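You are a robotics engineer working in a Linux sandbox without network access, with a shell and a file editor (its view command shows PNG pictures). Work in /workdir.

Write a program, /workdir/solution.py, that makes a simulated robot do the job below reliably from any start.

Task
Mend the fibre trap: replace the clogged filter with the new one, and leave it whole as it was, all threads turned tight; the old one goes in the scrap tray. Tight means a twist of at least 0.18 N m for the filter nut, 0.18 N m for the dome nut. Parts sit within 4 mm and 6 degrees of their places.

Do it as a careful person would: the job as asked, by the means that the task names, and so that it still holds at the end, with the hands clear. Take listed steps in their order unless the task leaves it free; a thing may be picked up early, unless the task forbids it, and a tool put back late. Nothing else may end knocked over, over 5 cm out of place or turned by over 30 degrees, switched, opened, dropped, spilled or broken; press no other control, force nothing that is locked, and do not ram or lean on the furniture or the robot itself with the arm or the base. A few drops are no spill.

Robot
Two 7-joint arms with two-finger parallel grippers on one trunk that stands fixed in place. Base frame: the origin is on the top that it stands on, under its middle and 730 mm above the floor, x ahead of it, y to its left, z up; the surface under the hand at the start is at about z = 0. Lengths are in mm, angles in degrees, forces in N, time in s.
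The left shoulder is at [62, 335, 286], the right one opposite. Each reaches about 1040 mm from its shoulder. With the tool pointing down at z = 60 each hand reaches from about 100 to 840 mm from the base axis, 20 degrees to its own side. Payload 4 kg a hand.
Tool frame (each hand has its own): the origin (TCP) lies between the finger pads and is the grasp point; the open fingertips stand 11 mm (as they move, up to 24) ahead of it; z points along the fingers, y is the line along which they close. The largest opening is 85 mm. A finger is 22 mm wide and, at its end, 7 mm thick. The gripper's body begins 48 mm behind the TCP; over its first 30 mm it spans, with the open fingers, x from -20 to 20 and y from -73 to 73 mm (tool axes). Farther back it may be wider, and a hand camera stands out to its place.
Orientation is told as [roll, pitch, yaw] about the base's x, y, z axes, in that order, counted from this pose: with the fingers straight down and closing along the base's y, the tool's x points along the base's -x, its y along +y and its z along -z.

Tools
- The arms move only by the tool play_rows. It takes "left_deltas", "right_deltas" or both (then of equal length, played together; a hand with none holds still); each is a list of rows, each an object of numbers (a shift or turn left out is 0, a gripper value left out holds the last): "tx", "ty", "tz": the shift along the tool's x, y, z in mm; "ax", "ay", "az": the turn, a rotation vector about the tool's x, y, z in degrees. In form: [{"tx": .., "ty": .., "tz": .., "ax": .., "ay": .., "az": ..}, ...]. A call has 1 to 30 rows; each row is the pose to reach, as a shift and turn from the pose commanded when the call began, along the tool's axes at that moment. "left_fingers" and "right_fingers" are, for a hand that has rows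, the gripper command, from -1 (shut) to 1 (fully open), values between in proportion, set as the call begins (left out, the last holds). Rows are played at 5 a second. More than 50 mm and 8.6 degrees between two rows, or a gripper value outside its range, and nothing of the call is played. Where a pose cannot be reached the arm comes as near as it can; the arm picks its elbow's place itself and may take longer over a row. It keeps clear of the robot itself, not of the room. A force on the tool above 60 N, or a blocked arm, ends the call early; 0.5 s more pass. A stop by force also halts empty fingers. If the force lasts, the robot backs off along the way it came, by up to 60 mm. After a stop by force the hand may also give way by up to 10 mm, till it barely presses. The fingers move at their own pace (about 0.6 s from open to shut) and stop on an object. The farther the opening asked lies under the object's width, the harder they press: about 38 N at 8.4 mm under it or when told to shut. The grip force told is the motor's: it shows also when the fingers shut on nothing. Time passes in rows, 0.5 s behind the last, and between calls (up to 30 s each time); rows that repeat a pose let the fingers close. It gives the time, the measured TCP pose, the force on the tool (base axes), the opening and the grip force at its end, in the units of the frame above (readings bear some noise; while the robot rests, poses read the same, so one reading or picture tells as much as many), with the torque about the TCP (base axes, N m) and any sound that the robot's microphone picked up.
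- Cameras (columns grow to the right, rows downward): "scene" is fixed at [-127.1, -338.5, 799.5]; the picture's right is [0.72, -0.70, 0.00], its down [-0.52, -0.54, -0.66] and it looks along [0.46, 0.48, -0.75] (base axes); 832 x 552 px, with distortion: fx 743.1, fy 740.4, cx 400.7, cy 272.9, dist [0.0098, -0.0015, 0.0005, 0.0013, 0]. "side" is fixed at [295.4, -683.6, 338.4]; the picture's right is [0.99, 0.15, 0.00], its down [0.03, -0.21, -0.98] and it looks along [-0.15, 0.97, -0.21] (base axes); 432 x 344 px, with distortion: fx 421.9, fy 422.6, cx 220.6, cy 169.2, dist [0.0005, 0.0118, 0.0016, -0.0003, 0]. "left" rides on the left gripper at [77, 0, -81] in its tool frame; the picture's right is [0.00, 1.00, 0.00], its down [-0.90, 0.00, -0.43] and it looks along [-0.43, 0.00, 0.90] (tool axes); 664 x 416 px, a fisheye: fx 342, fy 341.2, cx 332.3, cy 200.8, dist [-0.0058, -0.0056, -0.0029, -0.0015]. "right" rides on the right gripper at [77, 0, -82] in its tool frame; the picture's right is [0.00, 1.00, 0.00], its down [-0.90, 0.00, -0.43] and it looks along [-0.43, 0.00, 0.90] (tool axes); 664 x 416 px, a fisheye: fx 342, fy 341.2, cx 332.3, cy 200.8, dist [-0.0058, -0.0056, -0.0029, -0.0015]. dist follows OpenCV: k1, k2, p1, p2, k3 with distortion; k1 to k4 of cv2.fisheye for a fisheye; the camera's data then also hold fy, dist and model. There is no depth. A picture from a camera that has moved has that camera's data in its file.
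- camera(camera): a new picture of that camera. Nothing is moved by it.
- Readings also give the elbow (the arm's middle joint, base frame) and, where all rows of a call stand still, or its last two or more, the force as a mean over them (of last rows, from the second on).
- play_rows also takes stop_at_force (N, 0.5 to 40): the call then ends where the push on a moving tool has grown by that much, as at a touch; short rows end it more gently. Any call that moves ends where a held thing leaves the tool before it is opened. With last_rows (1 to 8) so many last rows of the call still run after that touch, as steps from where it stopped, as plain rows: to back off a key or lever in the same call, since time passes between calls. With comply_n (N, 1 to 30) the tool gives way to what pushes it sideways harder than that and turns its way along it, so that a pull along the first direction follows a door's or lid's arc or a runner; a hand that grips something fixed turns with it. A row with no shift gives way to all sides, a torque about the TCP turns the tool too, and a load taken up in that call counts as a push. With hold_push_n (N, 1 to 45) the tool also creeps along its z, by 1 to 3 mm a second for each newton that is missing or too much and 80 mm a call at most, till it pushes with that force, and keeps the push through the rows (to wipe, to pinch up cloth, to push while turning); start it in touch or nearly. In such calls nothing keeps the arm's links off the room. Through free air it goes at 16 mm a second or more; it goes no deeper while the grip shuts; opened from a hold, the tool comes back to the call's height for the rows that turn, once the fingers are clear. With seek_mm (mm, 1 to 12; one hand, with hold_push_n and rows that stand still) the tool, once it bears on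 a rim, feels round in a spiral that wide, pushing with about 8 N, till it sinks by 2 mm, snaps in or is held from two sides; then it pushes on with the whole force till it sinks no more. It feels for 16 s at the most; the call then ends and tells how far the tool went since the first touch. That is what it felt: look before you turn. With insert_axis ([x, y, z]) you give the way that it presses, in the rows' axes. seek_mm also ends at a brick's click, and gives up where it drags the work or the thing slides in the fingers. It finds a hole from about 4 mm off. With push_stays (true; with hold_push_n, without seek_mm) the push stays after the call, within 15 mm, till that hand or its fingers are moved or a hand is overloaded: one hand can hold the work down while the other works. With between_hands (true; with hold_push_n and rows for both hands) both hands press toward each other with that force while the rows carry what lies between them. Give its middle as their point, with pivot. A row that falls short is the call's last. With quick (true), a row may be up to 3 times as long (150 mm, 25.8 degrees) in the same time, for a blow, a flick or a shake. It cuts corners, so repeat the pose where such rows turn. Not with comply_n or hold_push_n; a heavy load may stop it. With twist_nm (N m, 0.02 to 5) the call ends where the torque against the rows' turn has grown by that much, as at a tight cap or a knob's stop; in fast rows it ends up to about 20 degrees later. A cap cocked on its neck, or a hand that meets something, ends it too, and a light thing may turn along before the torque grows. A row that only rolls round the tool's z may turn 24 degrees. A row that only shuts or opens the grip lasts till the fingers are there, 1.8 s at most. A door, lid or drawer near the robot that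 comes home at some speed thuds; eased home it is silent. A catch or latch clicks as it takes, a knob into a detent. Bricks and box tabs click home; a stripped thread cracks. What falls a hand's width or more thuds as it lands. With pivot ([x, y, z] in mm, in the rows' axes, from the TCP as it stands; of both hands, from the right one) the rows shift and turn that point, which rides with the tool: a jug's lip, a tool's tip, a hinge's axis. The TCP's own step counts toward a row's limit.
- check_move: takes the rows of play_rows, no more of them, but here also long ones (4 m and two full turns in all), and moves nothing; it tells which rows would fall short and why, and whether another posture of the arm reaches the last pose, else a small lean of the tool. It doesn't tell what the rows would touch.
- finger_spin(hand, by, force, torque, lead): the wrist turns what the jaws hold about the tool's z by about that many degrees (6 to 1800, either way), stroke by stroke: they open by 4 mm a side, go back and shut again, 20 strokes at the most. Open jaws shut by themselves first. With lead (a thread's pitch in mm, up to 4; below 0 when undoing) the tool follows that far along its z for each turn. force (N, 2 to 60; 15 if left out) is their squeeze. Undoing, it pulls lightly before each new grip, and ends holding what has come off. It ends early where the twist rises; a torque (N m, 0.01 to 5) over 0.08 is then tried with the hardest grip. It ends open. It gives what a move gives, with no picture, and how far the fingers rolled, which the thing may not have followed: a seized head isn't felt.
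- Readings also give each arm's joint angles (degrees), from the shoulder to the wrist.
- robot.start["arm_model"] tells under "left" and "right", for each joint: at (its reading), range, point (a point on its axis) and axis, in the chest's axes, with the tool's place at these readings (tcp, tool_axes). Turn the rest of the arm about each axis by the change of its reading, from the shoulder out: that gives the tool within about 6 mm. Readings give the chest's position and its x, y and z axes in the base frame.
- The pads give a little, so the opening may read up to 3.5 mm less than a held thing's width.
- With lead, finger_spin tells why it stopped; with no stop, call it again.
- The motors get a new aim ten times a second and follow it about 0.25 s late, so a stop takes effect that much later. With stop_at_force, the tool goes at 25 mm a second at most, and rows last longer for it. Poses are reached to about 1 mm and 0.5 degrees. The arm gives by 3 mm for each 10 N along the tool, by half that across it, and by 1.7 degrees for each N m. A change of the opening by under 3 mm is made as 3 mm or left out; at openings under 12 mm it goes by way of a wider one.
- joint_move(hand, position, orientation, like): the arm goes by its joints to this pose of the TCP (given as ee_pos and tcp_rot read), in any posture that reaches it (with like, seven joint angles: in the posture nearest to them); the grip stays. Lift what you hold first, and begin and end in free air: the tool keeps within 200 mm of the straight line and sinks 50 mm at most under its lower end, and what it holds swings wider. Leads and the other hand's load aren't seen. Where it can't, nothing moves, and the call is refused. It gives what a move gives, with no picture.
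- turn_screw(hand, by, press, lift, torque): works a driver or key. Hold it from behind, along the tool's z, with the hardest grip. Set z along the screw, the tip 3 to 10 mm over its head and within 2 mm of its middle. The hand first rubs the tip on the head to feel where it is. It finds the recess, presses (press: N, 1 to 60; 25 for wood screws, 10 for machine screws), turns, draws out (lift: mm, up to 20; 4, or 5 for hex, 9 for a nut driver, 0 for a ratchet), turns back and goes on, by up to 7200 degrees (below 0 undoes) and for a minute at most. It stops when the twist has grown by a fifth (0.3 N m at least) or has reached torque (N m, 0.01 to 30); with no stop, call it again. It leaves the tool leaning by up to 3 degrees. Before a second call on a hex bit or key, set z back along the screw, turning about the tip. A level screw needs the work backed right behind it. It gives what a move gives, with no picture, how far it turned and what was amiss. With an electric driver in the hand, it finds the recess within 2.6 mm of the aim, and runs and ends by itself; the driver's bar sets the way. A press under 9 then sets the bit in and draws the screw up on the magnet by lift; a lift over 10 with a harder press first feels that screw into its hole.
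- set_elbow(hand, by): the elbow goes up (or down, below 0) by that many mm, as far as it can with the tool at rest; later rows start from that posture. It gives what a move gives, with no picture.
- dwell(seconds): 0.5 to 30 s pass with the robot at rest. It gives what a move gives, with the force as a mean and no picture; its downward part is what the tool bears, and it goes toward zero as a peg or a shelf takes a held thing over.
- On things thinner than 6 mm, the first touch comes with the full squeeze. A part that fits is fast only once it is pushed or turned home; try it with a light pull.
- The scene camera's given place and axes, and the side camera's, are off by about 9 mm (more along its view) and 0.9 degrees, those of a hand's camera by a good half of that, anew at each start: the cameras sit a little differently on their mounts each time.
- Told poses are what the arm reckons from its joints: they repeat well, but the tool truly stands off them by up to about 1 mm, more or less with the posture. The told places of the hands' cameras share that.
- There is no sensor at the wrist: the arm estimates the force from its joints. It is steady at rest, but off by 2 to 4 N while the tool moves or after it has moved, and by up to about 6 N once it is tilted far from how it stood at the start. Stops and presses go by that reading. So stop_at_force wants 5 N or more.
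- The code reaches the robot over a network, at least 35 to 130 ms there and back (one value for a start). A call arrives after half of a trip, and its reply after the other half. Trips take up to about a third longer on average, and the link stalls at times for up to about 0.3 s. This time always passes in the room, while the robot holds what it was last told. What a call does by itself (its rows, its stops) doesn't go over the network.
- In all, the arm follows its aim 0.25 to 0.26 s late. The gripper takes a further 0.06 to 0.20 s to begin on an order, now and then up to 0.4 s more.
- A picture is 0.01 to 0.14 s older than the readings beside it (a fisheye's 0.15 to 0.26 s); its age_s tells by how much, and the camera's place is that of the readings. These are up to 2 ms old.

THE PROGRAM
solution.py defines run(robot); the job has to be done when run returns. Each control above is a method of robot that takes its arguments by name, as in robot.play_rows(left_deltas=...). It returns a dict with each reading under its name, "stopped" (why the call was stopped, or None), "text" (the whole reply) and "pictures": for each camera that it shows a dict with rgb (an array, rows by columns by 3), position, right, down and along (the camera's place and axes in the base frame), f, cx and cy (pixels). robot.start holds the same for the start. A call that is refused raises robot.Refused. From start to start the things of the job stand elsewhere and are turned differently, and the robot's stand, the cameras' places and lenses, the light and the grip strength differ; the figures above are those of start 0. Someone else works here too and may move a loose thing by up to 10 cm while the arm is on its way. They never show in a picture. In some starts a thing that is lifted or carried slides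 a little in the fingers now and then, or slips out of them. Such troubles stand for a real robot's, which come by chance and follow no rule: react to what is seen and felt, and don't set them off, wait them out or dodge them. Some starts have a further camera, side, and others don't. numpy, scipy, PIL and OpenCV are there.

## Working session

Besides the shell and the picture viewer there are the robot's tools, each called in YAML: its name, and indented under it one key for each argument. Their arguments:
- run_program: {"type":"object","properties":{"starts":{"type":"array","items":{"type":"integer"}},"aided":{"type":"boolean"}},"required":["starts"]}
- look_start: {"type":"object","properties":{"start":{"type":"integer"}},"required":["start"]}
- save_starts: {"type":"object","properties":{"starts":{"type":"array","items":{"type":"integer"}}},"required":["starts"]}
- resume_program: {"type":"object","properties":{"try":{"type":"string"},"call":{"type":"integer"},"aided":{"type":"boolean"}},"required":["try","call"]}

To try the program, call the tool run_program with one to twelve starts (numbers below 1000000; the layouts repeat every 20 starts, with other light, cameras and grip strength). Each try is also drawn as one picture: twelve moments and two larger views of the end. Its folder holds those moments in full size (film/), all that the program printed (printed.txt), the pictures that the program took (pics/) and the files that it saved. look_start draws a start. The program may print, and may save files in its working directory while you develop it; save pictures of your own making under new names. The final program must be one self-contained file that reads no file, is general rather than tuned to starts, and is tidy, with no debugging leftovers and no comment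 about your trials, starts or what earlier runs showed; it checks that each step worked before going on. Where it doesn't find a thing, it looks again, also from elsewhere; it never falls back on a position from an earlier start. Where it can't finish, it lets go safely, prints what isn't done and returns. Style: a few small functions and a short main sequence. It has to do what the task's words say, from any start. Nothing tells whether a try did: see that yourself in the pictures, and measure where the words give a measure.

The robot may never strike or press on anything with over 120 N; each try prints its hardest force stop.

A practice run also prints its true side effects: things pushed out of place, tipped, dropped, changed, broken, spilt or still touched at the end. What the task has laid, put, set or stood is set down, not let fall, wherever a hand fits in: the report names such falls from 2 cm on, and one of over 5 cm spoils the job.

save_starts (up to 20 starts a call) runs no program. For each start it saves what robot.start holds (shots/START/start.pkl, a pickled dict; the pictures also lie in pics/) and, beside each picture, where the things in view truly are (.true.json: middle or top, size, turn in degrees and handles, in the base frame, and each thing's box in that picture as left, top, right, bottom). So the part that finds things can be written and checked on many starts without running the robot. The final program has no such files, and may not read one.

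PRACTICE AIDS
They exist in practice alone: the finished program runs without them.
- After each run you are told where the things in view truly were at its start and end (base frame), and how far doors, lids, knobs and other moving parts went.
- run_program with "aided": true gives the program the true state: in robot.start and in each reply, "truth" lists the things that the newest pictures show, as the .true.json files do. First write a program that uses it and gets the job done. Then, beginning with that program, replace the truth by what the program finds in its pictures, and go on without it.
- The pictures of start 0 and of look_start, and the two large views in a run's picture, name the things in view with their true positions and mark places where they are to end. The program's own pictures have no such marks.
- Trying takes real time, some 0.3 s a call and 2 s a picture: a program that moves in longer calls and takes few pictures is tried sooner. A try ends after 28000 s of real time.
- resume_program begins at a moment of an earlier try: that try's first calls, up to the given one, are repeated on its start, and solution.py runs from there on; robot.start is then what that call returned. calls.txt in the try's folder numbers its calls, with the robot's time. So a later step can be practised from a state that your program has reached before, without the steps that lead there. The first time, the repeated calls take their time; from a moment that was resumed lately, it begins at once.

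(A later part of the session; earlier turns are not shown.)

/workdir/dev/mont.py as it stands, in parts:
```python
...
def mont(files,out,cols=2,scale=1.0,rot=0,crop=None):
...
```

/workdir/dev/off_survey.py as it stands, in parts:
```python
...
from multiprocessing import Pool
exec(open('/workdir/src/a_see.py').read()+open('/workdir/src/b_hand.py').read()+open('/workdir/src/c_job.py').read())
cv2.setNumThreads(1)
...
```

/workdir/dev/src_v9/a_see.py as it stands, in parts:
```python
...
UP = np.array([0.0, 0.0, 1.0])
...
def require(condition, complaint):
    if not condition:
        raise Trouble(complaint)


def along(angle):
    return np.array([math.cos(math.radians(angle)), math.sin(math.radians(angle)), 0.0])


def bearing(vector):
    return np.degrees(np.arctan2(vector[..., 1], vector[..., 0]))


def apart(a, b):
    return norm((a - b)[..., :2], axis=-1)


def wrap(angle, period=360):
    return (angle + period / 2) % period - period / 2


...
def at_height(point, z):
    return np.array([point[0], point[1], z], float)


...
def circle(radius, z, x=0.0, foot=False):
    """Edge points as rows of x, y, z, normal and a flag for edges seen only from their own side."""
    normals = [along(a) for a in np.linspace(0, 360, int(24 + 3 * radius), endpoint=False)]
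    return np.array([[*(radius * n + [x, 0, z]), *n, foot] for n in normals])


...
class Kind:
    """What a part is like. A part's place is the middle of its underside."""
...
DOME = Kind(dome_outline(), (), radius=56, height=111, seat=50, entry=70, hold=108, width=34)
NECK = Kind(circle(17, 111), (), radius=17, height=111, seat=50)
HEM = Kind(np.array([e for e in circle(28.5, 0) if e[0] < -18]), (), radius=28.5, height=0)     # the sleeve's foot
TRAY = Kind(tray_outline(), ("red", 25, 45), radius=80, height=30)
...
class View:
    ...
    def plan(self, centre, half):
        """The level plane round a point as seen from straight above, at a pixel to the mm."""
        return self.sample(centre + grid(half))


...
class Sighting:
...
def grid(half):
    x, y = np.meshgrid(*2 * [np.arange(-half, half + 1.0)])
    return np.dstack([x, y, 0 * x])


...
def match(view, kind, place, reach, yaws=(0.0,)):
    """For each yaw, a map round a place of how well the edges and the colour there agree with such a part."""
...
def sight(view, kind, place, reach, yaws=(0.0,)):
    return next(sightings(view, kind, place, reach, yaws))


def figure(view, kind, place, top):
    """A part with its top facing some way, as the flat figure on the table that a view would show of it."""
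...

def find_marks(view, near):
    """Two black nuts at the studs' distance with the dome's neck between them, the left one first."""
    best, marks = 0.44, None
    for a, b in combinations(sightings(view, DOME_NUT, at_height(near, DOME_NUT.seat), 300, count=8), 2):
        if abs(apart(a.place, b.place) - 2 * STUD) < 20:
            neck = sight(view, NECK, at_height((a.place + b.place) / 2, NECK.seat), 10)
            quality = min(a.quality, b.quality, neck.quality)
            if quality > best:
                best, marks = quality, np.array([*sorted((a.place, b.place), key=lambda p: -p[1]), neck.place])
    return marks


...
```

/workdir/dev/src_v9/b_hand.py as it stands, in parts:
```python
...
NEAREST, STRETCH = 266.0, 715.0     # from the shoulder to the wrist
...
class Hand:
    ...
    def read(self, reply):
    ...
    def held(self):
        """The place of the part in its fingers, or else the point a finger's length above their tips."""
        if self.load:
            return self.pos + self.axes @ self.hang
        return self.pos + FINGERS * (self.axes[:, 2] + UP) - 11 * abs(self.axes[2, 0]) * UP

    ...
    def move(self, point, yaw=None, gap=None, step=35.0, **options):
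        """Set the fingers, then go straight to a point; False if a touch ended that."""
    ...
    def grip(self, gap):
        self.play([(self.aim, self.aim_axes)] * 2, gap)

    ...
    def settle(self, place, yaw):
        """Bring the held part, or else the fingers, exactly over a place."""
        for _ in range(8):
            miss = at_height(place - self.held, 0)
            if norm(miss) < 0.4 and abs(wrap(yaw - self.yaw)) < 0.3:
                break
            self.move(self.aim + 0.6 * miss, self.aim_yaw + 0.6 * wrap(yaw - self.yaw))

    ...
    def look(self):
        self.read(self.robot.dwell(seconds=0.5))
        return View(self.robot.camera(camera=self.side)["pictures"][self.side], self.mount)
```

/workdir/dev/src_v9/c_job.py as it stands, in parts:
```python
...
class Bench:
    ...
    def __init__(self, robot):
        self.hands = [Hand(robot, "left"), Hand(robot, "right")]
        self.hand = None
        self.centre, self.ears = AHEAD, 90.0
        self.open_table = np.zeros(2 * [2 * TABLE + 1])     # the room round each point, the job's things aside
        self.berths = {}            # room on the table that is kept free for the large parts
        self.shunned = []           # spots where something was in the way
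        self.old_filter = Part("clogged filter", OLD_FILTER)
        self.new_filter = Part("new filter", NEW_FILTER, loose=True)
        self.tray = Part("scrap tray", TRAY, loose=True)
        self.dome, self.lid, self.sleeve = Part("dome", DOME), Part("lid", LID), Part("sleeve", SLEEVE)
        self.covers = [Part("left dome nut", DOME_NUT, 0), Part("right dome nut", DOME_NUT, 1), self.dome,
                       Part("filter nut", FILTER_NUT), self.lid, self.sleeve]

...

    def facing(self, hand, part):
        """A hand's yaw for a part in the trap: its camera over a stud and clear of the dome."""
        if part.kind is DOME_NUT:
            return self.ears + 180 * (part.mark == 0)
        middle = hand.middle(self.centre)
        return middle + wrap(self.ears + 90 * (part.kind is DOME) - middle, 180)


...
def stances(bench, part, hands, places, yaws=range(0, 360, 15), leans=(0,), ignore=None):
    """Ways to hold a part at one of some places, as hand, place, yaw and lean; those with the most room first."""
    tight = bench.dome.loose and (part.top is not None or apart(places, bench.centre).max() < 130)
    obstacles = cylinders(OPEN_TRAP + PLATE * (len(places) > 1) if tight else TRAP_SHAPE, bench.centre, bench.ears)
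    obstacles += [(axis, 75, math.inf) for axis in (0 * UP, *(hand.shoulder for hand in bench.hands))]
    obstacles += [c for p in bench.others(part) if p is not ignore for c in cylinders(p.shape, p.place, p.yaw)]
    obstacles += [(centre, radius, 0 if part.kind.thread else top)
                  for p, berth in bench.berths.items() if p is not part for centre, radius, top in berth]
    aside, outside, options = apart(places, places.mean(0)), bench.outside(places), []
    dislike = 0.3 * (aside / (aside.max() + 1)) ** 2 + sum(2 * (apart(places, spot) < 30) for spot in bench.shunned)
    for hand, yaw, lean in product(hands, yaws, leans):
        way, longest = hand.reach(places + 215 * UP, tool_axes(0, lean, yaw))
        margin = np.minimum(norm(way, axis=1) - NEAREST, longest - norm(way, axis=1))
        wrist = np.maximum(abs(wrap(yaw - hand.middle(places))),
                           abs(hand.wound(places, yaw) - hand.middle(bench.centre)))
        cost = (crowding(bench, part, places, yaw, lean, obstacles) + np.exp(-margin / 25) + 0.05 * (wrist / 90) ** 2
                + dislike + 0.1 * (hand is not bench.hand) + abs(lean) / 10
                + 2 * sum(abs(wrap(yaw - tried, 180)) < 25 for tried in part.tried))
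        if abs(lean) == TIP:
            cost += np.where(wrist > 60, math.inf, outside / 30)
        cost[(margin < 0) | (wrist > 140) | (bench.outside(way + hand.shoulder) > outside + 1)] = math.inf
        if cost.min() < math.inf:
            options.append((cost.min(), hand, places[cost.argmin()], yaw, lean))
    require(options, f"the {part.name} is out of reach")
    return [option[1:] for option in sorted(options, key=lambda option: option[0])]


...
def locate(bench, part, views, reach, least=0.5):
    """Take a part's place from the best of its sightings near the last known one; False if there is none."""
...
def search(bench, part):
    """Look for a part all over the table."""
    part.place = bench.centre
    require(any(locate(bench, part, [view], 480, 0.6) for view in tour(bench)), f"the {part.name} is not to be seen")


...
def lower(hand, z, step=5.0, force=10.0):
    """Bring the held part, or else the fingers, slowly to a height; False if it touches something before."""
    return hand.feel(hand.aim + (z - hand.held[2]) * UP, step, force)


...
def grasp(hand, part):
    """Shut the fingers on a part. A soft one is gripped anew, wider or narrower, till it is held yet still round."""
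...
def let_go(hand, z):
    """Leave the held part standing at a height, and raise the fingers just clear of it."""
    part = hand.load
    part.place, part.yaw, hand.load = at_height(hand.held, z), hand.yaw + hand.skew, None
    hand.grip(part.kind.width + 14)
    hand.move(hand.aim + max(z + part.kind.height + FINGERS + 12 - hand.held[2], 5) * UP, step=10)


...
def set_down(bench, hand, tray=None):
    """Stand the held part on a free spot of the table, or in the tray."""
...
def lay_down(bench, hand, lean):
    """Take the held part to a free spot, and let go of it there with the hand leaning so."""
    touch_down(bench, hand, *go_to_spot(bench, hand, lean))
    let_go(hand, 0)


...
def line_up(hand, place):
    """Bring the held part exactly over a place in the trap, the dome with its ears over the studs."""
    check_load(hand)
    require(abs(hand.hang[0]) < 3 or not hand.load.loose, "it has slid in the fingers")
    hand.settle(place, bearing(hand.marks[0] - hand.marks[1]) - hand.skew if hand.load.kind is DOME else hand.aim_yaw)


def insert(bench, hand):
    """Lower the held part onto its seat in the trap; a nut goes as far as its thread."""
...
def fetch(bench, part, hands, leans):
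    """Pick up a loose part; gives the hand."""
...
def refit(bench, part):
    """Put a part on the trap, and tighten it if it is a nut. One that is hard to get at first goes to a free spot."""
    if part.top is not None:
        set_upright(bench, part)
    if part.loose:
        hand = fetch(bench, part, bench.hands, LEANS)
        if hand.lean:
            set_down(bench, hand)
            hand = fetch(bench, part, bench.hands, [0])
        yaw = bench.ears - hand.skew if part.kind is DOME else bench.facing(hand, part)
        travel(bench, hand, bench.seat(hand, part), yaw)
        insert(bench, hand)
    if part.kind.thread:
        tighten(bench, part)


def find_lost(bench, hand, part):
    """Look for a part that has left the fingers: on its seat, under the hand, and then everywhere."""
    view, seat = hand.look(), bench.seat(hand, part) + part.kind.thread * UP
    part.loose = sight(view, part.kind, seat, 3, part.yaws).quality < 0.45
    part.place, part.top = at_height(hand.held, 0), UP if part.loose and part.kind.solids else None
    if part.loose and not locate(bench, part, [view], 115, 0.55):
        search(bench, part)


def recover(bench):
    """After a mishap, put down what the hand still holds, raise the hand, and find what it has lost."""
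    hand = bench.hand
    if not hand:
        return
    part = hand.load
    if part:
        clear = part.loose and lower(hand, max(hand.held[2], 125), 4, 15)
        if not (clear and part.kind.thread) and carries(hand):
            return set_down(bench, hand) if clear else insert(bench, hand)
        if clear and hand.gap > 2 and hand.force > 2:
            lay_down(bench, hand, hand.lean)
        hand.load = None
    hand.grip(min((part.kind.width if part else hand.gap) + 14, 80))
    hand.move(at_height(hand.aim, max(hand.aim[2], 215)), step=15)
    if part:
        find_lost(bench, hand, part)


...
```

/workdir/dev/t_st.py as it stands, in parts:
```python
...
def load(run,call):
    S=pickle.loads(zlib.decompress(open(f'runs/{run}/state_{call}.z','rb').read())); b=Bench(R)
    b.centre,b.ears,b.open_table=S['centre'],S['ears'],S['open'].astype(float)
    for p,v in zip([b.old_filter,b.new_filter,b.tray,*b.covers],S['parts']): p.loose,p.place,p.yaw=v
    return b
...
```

```bash
cd /workdir; python3 - <<'E'
import sys,glob,os
sys.path.insert(0,'dev'); from mont import mont
def P(run): return sorted((f for f in glob.glob(f'runs/{run}/pics/*.png') if not os.path.basename(f).startswith('000_')),key=lambda f:int(os.path.basename(f).split('_')[0]))
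a=P('069_start252'); b=P('069_start255'); c=P('069_start250')
print(len(a),len(b),len(c))
mont(a[-14:-2]+b[-14:-2],'dev/m.png',6,0.47)
mont(c[-70:],'dev/m1.png',8,0.35)
E
for s in 252 255; do grep -n -E 'camera' runs/069_start$s/calls.txt | tail -14 | tr '\n' ';'; echo; done
```

```text
35 35 170
306:306 722.8 s camera;314:314 732.7 s camera;316:316 733.9 s camera;331:331 756.1 s camera;339:339 766.2 s camera;344:344 776.0 s camera;349:349 783.7 s camera;353:353 787.1 s camera;359:359 802.2 s camera;364:364 840.0 s camera;369:369 877.9 s camera;374:374 915.7 s camera;383:383 963.2 s camera;388:388 1001.0 s camera;
309:309 717.0 s camera;317:317 724.3 s camera;319:319 725.4 s camera;331:331 744.5 s camera;339:339 756.8 s camera;346:346 768.4 s camera;351:351 776.7 s camera;355:355 779.9 s camera;361:361 795.6 s camera;366:366 833.2 s camera;371:371 871.0 s camera;376:376 908.6 s camera;385:385 956.0 s camera;390:390 993.6 s camera;
```

View /workdir/dev/m.png

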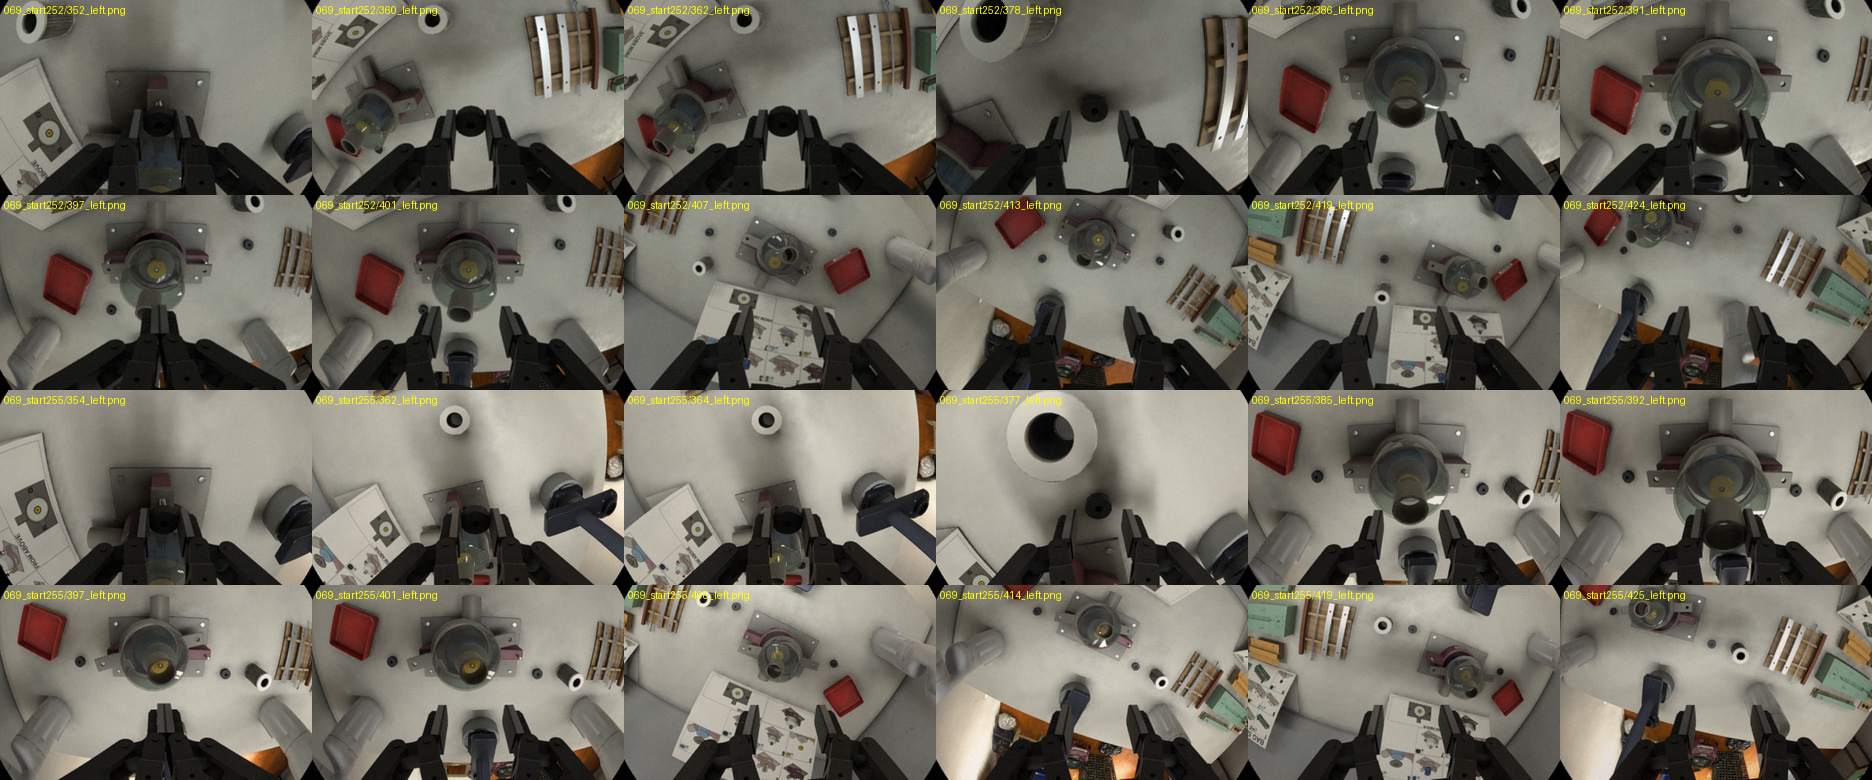

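View /workdir/dev/m1.png

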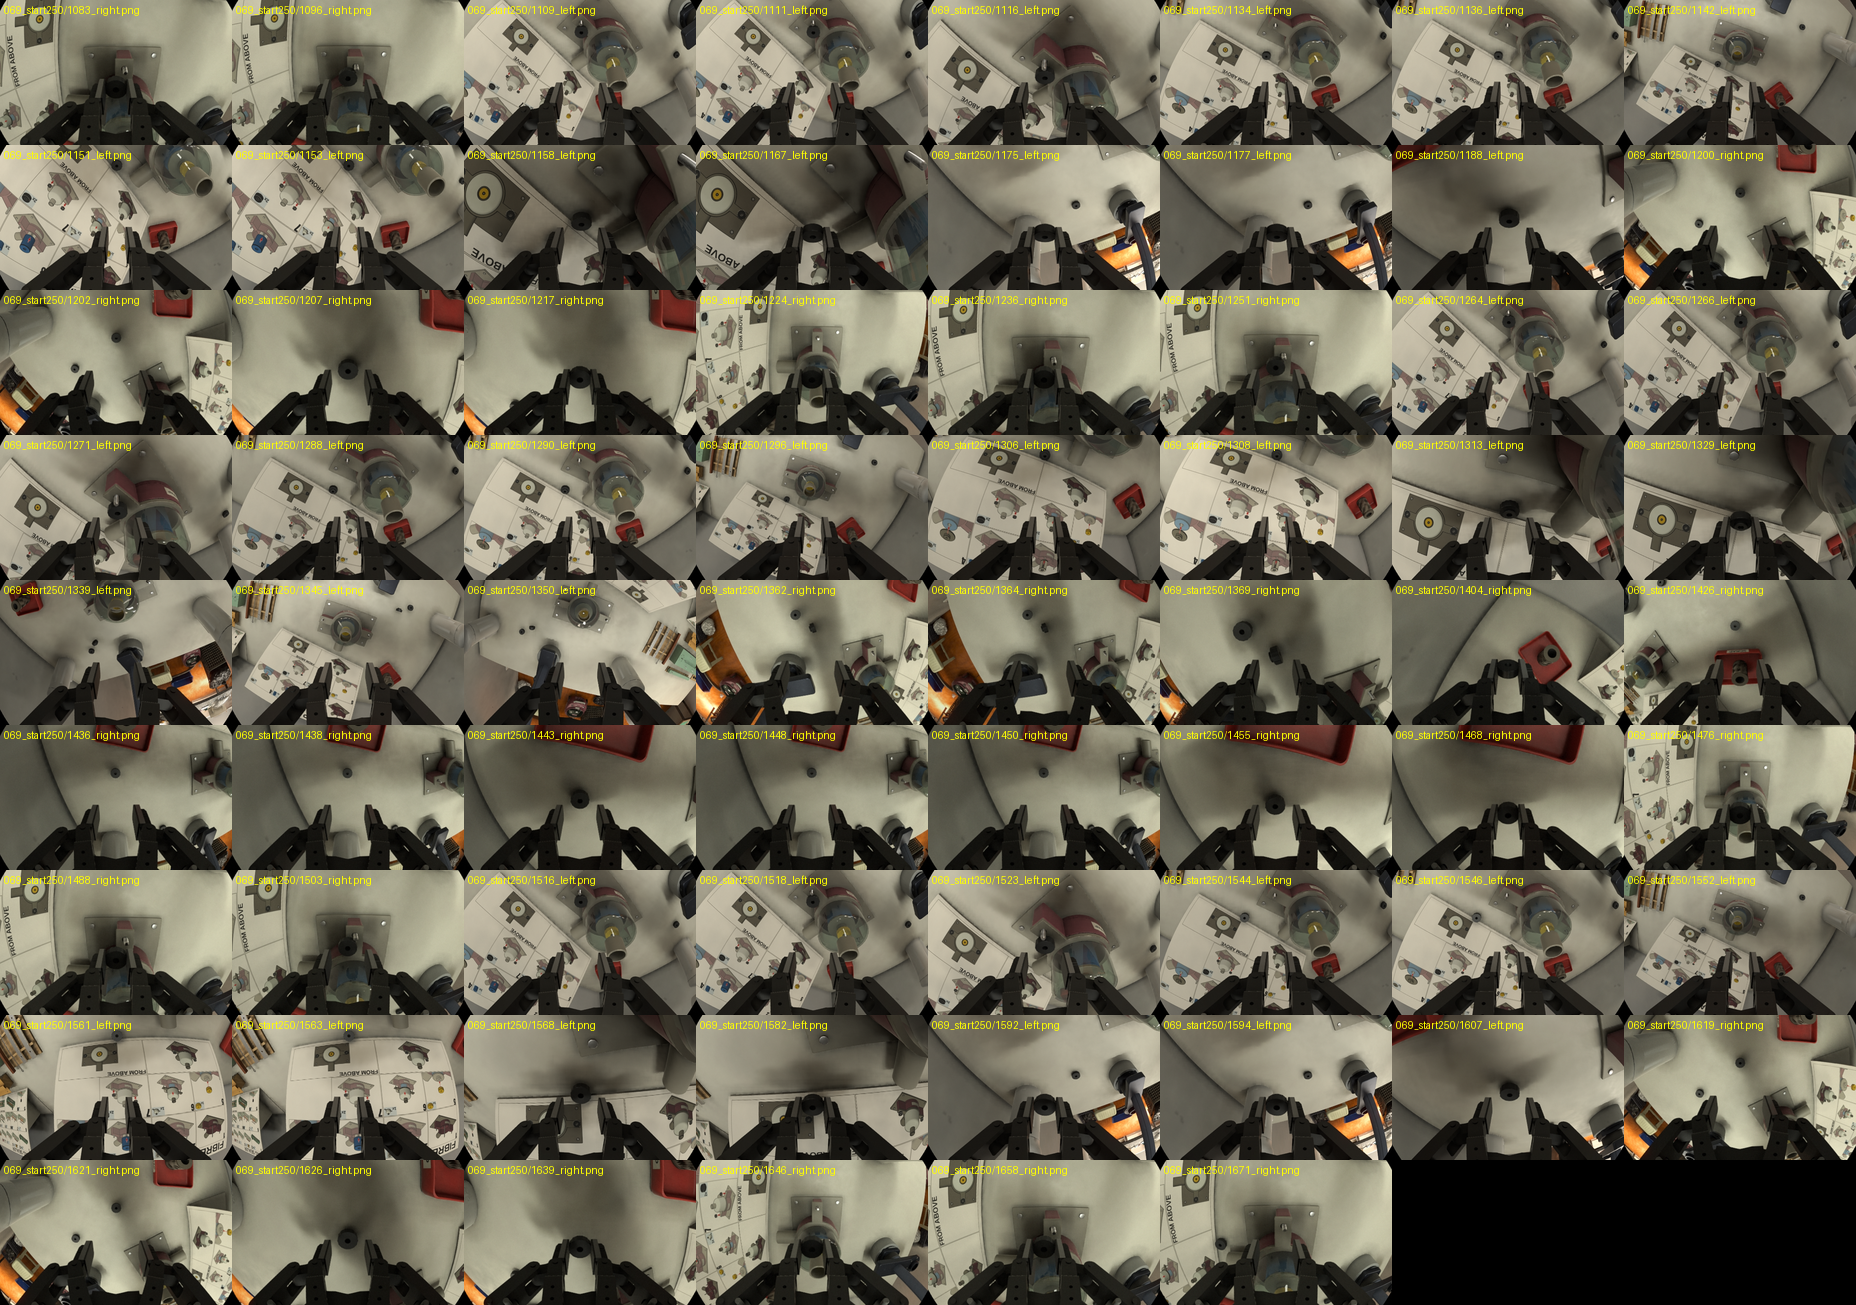

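```bash
cd /workdir; python3 - <<'E'
p='src/a_see.py'
s=open(p).read()
def rep(a,b):
    global s
    assert s.count(a)==1,(a,s.count(a))
    s=s.replace(a,b)
rep('''def find_marks(''','''def find_mouth(views, near):
    """The middle of the dome's mouth and the way that it faces, from several views of a dome that may be tilted."""
    tops = [UP] + [UP + slope * along(angle) for slope in (0.2, 0.4) for angle in range(0, 360, 30)]
    best = Sighting(near, 0.0, 0.0)
    for reach, lifts in ((65, range(-6, 25, 4)), (6, range(-4, 5, 2))):
        near, best.quality = best.place, 0.0
        for top, lift in product(tops, lifts):
            place, top = near + lift * UP, top / norm(top)
            score = np.mean([match(view, figure(view, MOUTH, place, top), place, reach)[0] for view in views], axis=0)
            if score.max() > best.quality:
                best = Sighting((place + grid(reach)).reshape(-1, 3)[score.argmax()], 0.0, score.max(), top)
    return best


def find_marks(''')
rep('''HEM = Kind(''','''MOUTH = Kind(circle(17, 0), (), radius=17, height=0, solids=((17, [0], 255), (15, [0], 0)))
HEM = Kind(''')
open(p,'w').write(s)

p='src/c_job.py'
s=open(p).read()
rep('''        self.shunned = [] ''','''        self.lost = None            # a part that has left the fingers and is yet to be found
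        self.shunned = [] ''')
rep('''    def facing(self''','''    def fitters(self, part):
        """The hands for which a part's seat is not too near."""
        return [hand for hand in self.hands if apart(self.seat(hand, part), hand.shoulder) > NEAREST + 5]

    def facing(self''')
rep('''    for hand, yaw, lean in product(hands, yaws, leans):
''','''    dislike += 3 * np.all([abs(apart(places, hand.shoulder) - 460) > 180 for hand in bench.fitters(part)], axis=0)
    for hand, yaw, lean in product(hands, yaws, leans):
''')
rep("+ dislike + 0.1 * (hand is not bench.hand) + abs(lean) / 10\n","+ dislike + 0.1 * (hand is not bench.hand) + 3 * (hand not in bench.fitters(part)) + abs(lean) / 10\n")
rep('''        if hand.lean:
            set_down(bench, hand)
            hand = fetch(bench, part, bench.hands, [0])
''','''        if hand.lean or hand not in bench.fitters(part):
            set_down(bench, hand)
            hand = fetch(bench, part, bench.fitters(part), [0])
''')
rep('''if hand.load.kind is DOME else hand.aim_yaw)
''','''if hand.load.kind is DOME else hand.aim_yaw)
    require(apart(hand.held, place) < 2.5, "the hand does not get over the seat")
''')
a=s.index('def find_lost('); b=s.index('def recover(')
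s=s[:a]+'''def take_askew(bench, hand, dome):
    """If the dome sits askew on the trap, grip it along its neck and stand it on the table; else False."""
    views = []
    for turn in (-120, -40, 40, 120):
        hand.move(at_height(bench.centre, 270), hand.middle(bench.centre) + turn)
        views.append(hand.look())
    mouth = find_mouth(views, at_height(bench.centre, DOME.seat + DOME.height))
    if mouth.quality < 0.3:
        return False
    middle, tips = hand.middle(bench.centre), mouth.place - 22 * mouth.top
    yaw = middle + wrap(bearing(mouth.top) - middle, 180)
    hand.lean = math.degrees(math.asin(mouth.top @ along(yaw)))
    hand.move(at_height(mouth.place, 230), yaw, gap=DOME.width + 20)
    hand.settle(tips, yaw)
    require(lower(hand, tips[2] + 22, 3) or hand.held[2] < tips[2] + 32, "something is in the fingers' way")
    dome.place, dome.yaw = mouth.place - DOME.height * mouth.top, bench.ears
    grasp(hand, dome)
    require(lower(hand, 130, 3, 15), "the dome sticks")
    lay_down(bench, hand, 0)
    return True


def find_lost(bench, hand, part):
    """Look for a part that has left the fingers: on its seat, under the hand, and then everywhere."""
    view, seat = hand.look(), bench.seat(hand, part) + part.kind.thread * UP
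    part.loose = sight(view, part.kind, seat, 3, part.yaws).quality < 0.45
    part.place, part.top = at_height(hand.held, 0), UP if part.loose and part.kind.solids else None
    if part.loose and not locate(bench, part, [view], 115, 0.55):
        if not (part.kind is DOME and take_askew(bench, hand, part)):
            search(bench, part)


'''+s[b:]
rep('''    part = hand.load
    if part:
        clear''','''    part, bench.lost = hand.load, None if hand.load else bench.lost
    if part:
        clear''')
rep('''        hand.load = None
    hand.grip(min(''','''        hand.load, bench.lost = None, part
    hand.grip(min(''')
rep('''    if part:
        find_lost(bench, hand, part)
''','''    if bench.lost:
        find_lost(bench, hand, bench.lost)
        bench.lost = None
''')
open(p,'w').write(s)
E
awk 'length>120' src/*.py; cat > dev/t_mouth.py <<'E'
exec(open('dev/off_survey.py').read().split("if __name__")[0])
import time
np.set_printoptions(precision=2,suppress=True,linewidth=200)
runs=['069_start252','069_start255']
if not os.path.exists('dev/st069.pkl'):
    with Pool(2) as p: pickle.dump(dict(p.map(one,runs)),open('dev/st069.pkl','wb'))
S=pickle.load(open('dev/st069.pkl','rb')); S.update(pickle.load(open('dev/st066.pkl','rb')))
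def do(job):
    run,ns=job; st=S[run]; t=time.time()
    F=[glob.glob(f'runs/{run}/pics/{n}_*.png')[0] for n in ns]; V=[view(f,st['mounts']['right' in f]) for f in F]
    m=find_mouth(V,at_height(st['centre'],161)); print(run,ns,m,m.place-st['centre'],time.time()-t)
    ims=[]
    for v in V:
        im=(v.plan(m.place,50).clip(0,1.1)/1.1*255).astype(np.uint8)[...,::-1].copy(); im=cv2.resize(im,None,fx=4,fy=4,interpolation=cv2.INTER_CUBIC)
        for x,y in figure(v,MOUTH,m.place,m.top).outline[::5,:2]: cv2.circle(im,(int((x+50.5)*4),int((y+50.5)*4)),1,(0,255,0),-1)
        ims.append(im)
    return np.hstack((ims+ims)[:4])
with Pool(3) as p: cv2.imwrite('dev/m.png',np.vstack(p.map(do,[(runs[0],[401,407,413]),(runs[1],[401,408,414]),('066_start240',[842,895,902])])))
E
python3 dev/t_mouth.py
```

```text
069_start255 [401, 408, 414] Sighting(place=array([252.02,  30.  , 169.  ]), yaw=0.0, quality=np.float32(0.6780079), top=array([ 0.19, -0.32,  0.93])) [ 15.   1. 169.] 8.735609292984009
069_start252 [401, 407, 413] Sighting(place=array([243.9 ,  -8.05, 165.  ]), yaw=0.0, quality=np.float32(0.71576613), top=array([-0.32,  0.19,  0.93])) [-43.  13. 165.] 8.923223495483398
066_start240 [842, 895, 902] Sighting(place=array([249.7 ,  62.64, 159.  ]), yaw=0.0, quality=np.float32(0.38230738), top=array([0.17, 0.1 , 0.98])) [ 13.  32. 159.] 9.555598020553589
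```

View /workdir/dev/m.png

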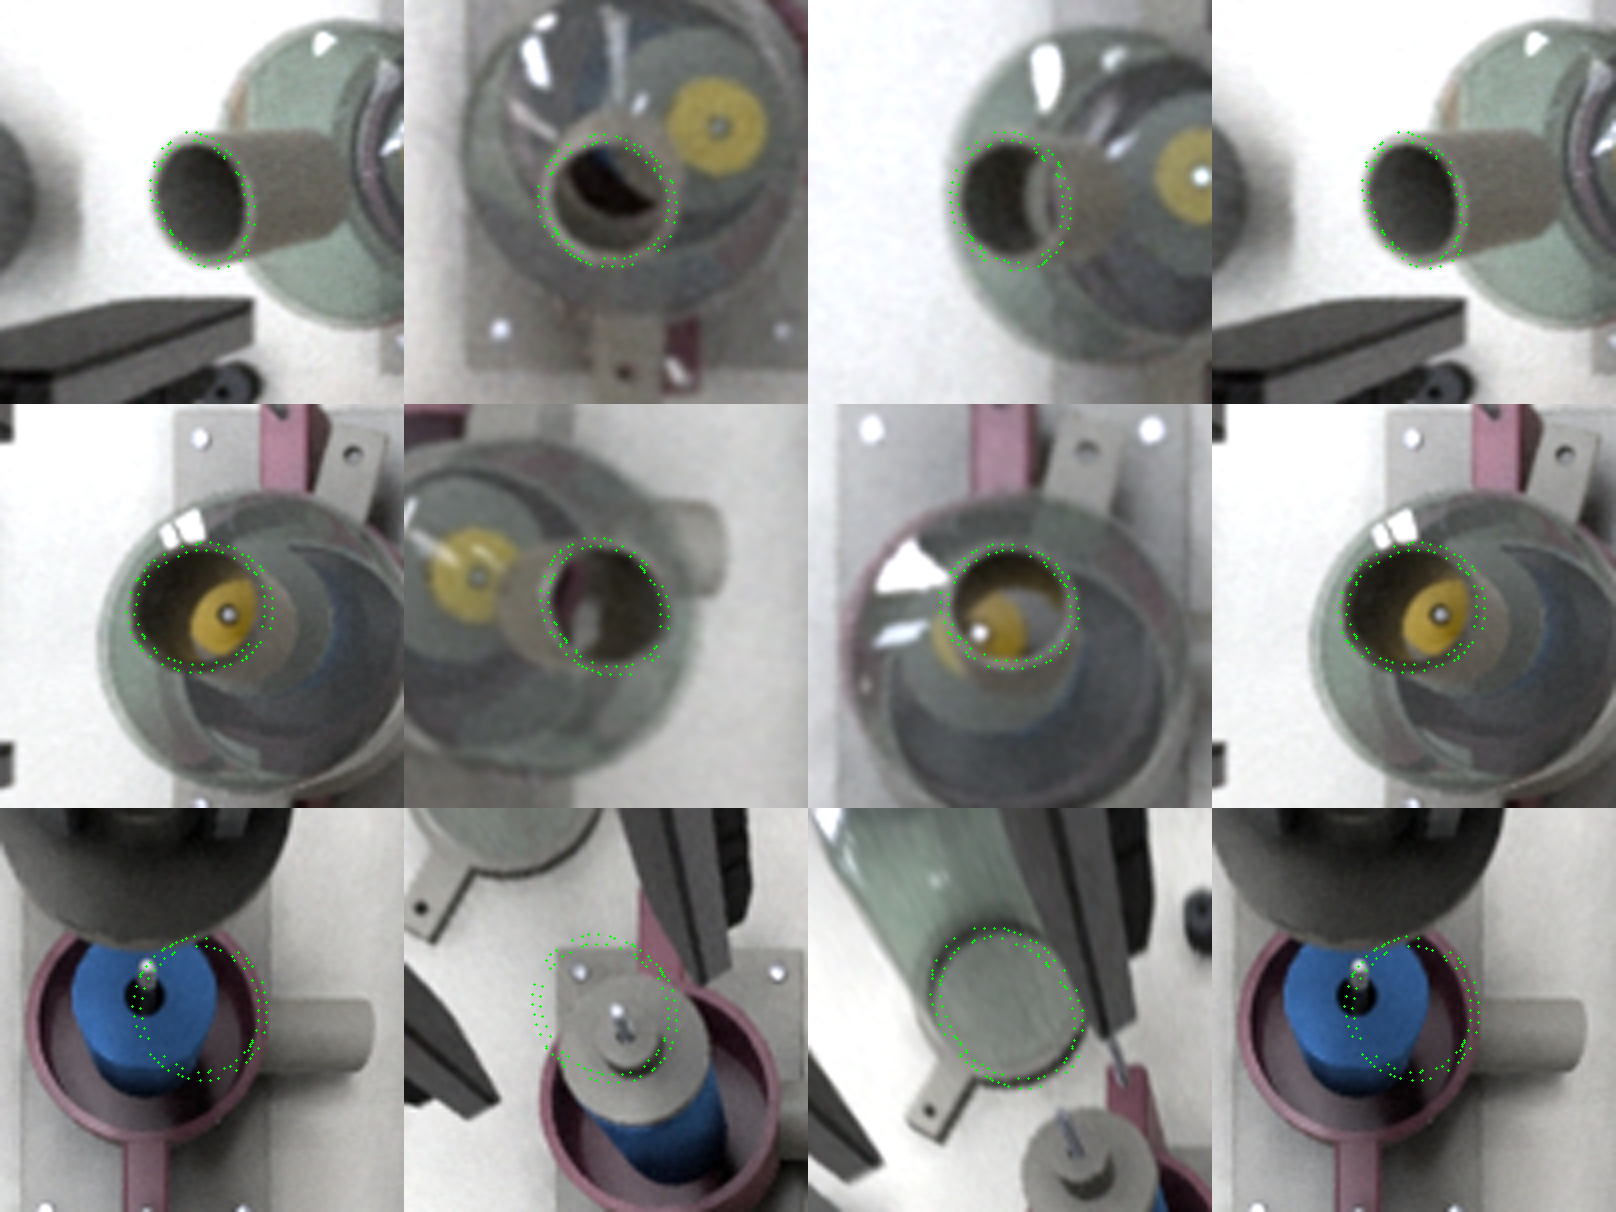

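```bash
cd /workdir && grep -n "take_askew" -n src/*.py && grep -n "def find_mouth" -A45 src/*.py && grep -n "def take_askew" -A50 src/c_job.py
```

```text
src/c_job.py:697:def take_askew(bench, hand, dome):
src/c_job.py:725:        if not (part.kind is DOME and take_askew(bench, hand, part)):
src/a_see.py:297:def find_mouth(views, near):
src/a_see.py-298-    """The middle of the dome's mouth and the way that it faces, from several views of a dome that may be tilted."""
src/a_see.py-299-    tops = [UP] + [UP + slope * along(angle) for slope in (0.2, 0.4) for angle in range(0, 360, 30)]
src/a_see.py-300-    best = Sighting(near, 0.0, 0.0)
src/a_see.py-301-    for reach, lifts in ((65, range(-6, 25, 4)), (6, range(-4, 5, 2))):
src/a_see.py-302-        near, best.quality = best.place, 0.0
src/a_see.py-303-        for top, lift in product(tops, lifts):
src/a_see.py-304-            place, top = near + lift * UP, top / norm(top)
src/a_see.py-305-            score = np.mean([match(view, figure(view, MOUTH, place, top), place, reach)[0] for view in views], axis=0)
src/a_see.py-306-            if score.max() > best.quality:
src/a_see.py-307-                best = Sighting((place + grid(reach)).reshape(-1, 3)[score.argmax()], 0.0, score.max(), top)
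src/a_see.py-308-    return best
src/a_see.py-309-
src/a_see.py-310-
src/a_see.py-311-def find_marks(view, near):
src/a_see.py-312-    """Two black nuts at the studs' distance with the dome's neck between them, the left one first."""
src/a_see.py-313-    best, marks = 0.44, None
src/a_see.py-314-    for a, b in combinations(sightings(view, DOME_NUT, at_height(near, DOME_NUT.seat), 300, count=8), 2):
src/a_see.py-315-        if abs(apart(a.place, b.place) - 2 * STUD) < 20:
src/a_see.py-316-            neck = sight(view, NECK, at_height((a.place + b.place) / 2, NECK.seat), 10)
src/a_see.py-317-            quality = min(a.quality, b.quality, neck.quality)
src/a_see.py-318-            if quality > best:
src/a_see.py-319-                best, marks = quality, np.array([*sorted((a.place, b.place), key=lambda p: -p[1]), neck.place])
src/a_see.py-320-    return marks
src/a_see.py-321-
src/a_see.py-322-
src/a_see.py-323-def calibrate(views, marks):
src/a_see.py-324-    """The camera's error on its mount and the marks' places, from pictures of them taken all round."""
src/a_see.py-325-    tops = np.outer([kind.height for kind in MARKS], UP)
src/a_see.py-326-
src/a_see.py-327-    def misfit(guess):
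src/a_see.py-328-        spots = np.c_[guess[6:].reshape(-1, 2), marks[:, 2]] + tops
src/a_see.py-329-        for view in views:
src/a_see.py-330-            view.correct(guess[:6])
src/a_see.py-331-        return np.concatenate([guess[:3] * 0.06, guess[3:6] * 0.5, [apart(*spots[:2]) - 2 * STUD]]
src/a_see.py-332-                              + [view.ray(spots[k]) - ray * norm(spots[k] - view.eye) for view, k, ray in rays])
src/a_see.py-333-
src/a_see.py-334-    guess = np.r_[np.zeros(6), marks[:, :2].ravel()]
src/a_see.py-335-    for reach in (18, 6, 3):
src/a_see.py-336-        rays = []
src/a_see.py-337-        for view, k in product(views, range(3)):
src/a_see.py-338-            seen = sight(view, MARKS[k], marks[k], reach)
src/a_see.py-339-            if seen.quality > 0.4:
src/a_see.py-340-                ray = view.ray(seen.place + tops[k])
src/a_see.py-341-                rays.append((view, k, ray / norm(ray)))
src/a_see.py-342-        guess = least_squares(misfit, guess, loss="cauchy", f_scale=0.5).x
697:def take_askew(bench, hand, dome):
698-    """If the dome sits askew on the trap, grip it along its neck and stand it on the table; else False."""
699-    views = []
700-    for turn in (-120, -40, 40, 120):
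701-        hand.move(at_height(bench.centre, 270), hand.middle(bench.centre) + turn)
702-        views.append(hand.look())
703-    mouth = find_mouth(views, at_height(bench.centre, DOME.seat + DOME.height))
704-    if mouth.quality < 0.3:
705-        return False
706-    middle, tips = hand.middle(bench.centre), mouth.place - 22 * mouth.top
707-    yaw = middle + wrap(bearing(mouth.top) - middle, 180)
708-    hand.lean = math.degrees(math.asin(mouth.top @ along(yaw)))
709-    hand.move(at_height(mouth.place, 230), yaw, gap=DOME.width + 20)
710-    hand.settle(tips, yaw)
711-    require(lower(hand, tips[2] + 22, 3) or hand.held[2] < tips[2] + 32, "something is in the fingers' way")
712-    dome.place, dome.yaw = mouth.place - DOME.height * mouth.top, bench.ears
713-    grasp(hand, dome)
714-    require(lower(hand, 130, 3, 15), "the dome sticks")
715-    lay_down(bench, hand, 0)
716-    return True
717-
718-
719-def find_lost(bench, hand, part):
720-    """Look for a part that has left the fingers: on its seat, under the hand, and then everywhere."""
721-    view, seat = hand.look(), bench.seat(hand, part) + part.kind.thread * UP
722-    part.loose = sight(view, part.kind, seat, 3, part.yaws).quality < 0.45
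723-    part.place, part.top = at_height(hand.held, 0), UP if part.loose and part.kind.solids else None
724-    if part.loose and not locate(bench, part, [view], 115, 0.55):
725-        if not (part.kind is DOME and take_askew(bench, hand, part)):
726-            search(bench, part)
727-
728-
729-def recover(bench):
730-    """After a mishap, put down what the hand still holds, raise the hand, and find what it has lost."""
731-    hand = bench.hand
732-    if not hand:
733-        return
734-    part, bench.lost = hand.load, None if hand.load else bench.lost
735-    if part:
736-        clear = part.loose and lower(hand, max(hand.held[2], 125), 4, 15)
737-        if not (clear and part.kind.thread) and carries(hand):
738-            return set_down(bench, hand) if clear else insert(bench, hand)
739-        if clear and hand.gap > 2 and hand.force > 2:
740-            lay_down(bench, hand, hand.lean)
741-        hand.load, bench.lost = None, part
742-    hand.grip(min((part.kind.width if part else hand.gap) + 14, 80))
743-    hand.move(at_height(hand.aim, max(hand.aim[2], 215)), step=15)
744-    if bench.lost:
745-        find_lost(bench, hand, bench.lost)
746-        bench.lost = None
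747-
```

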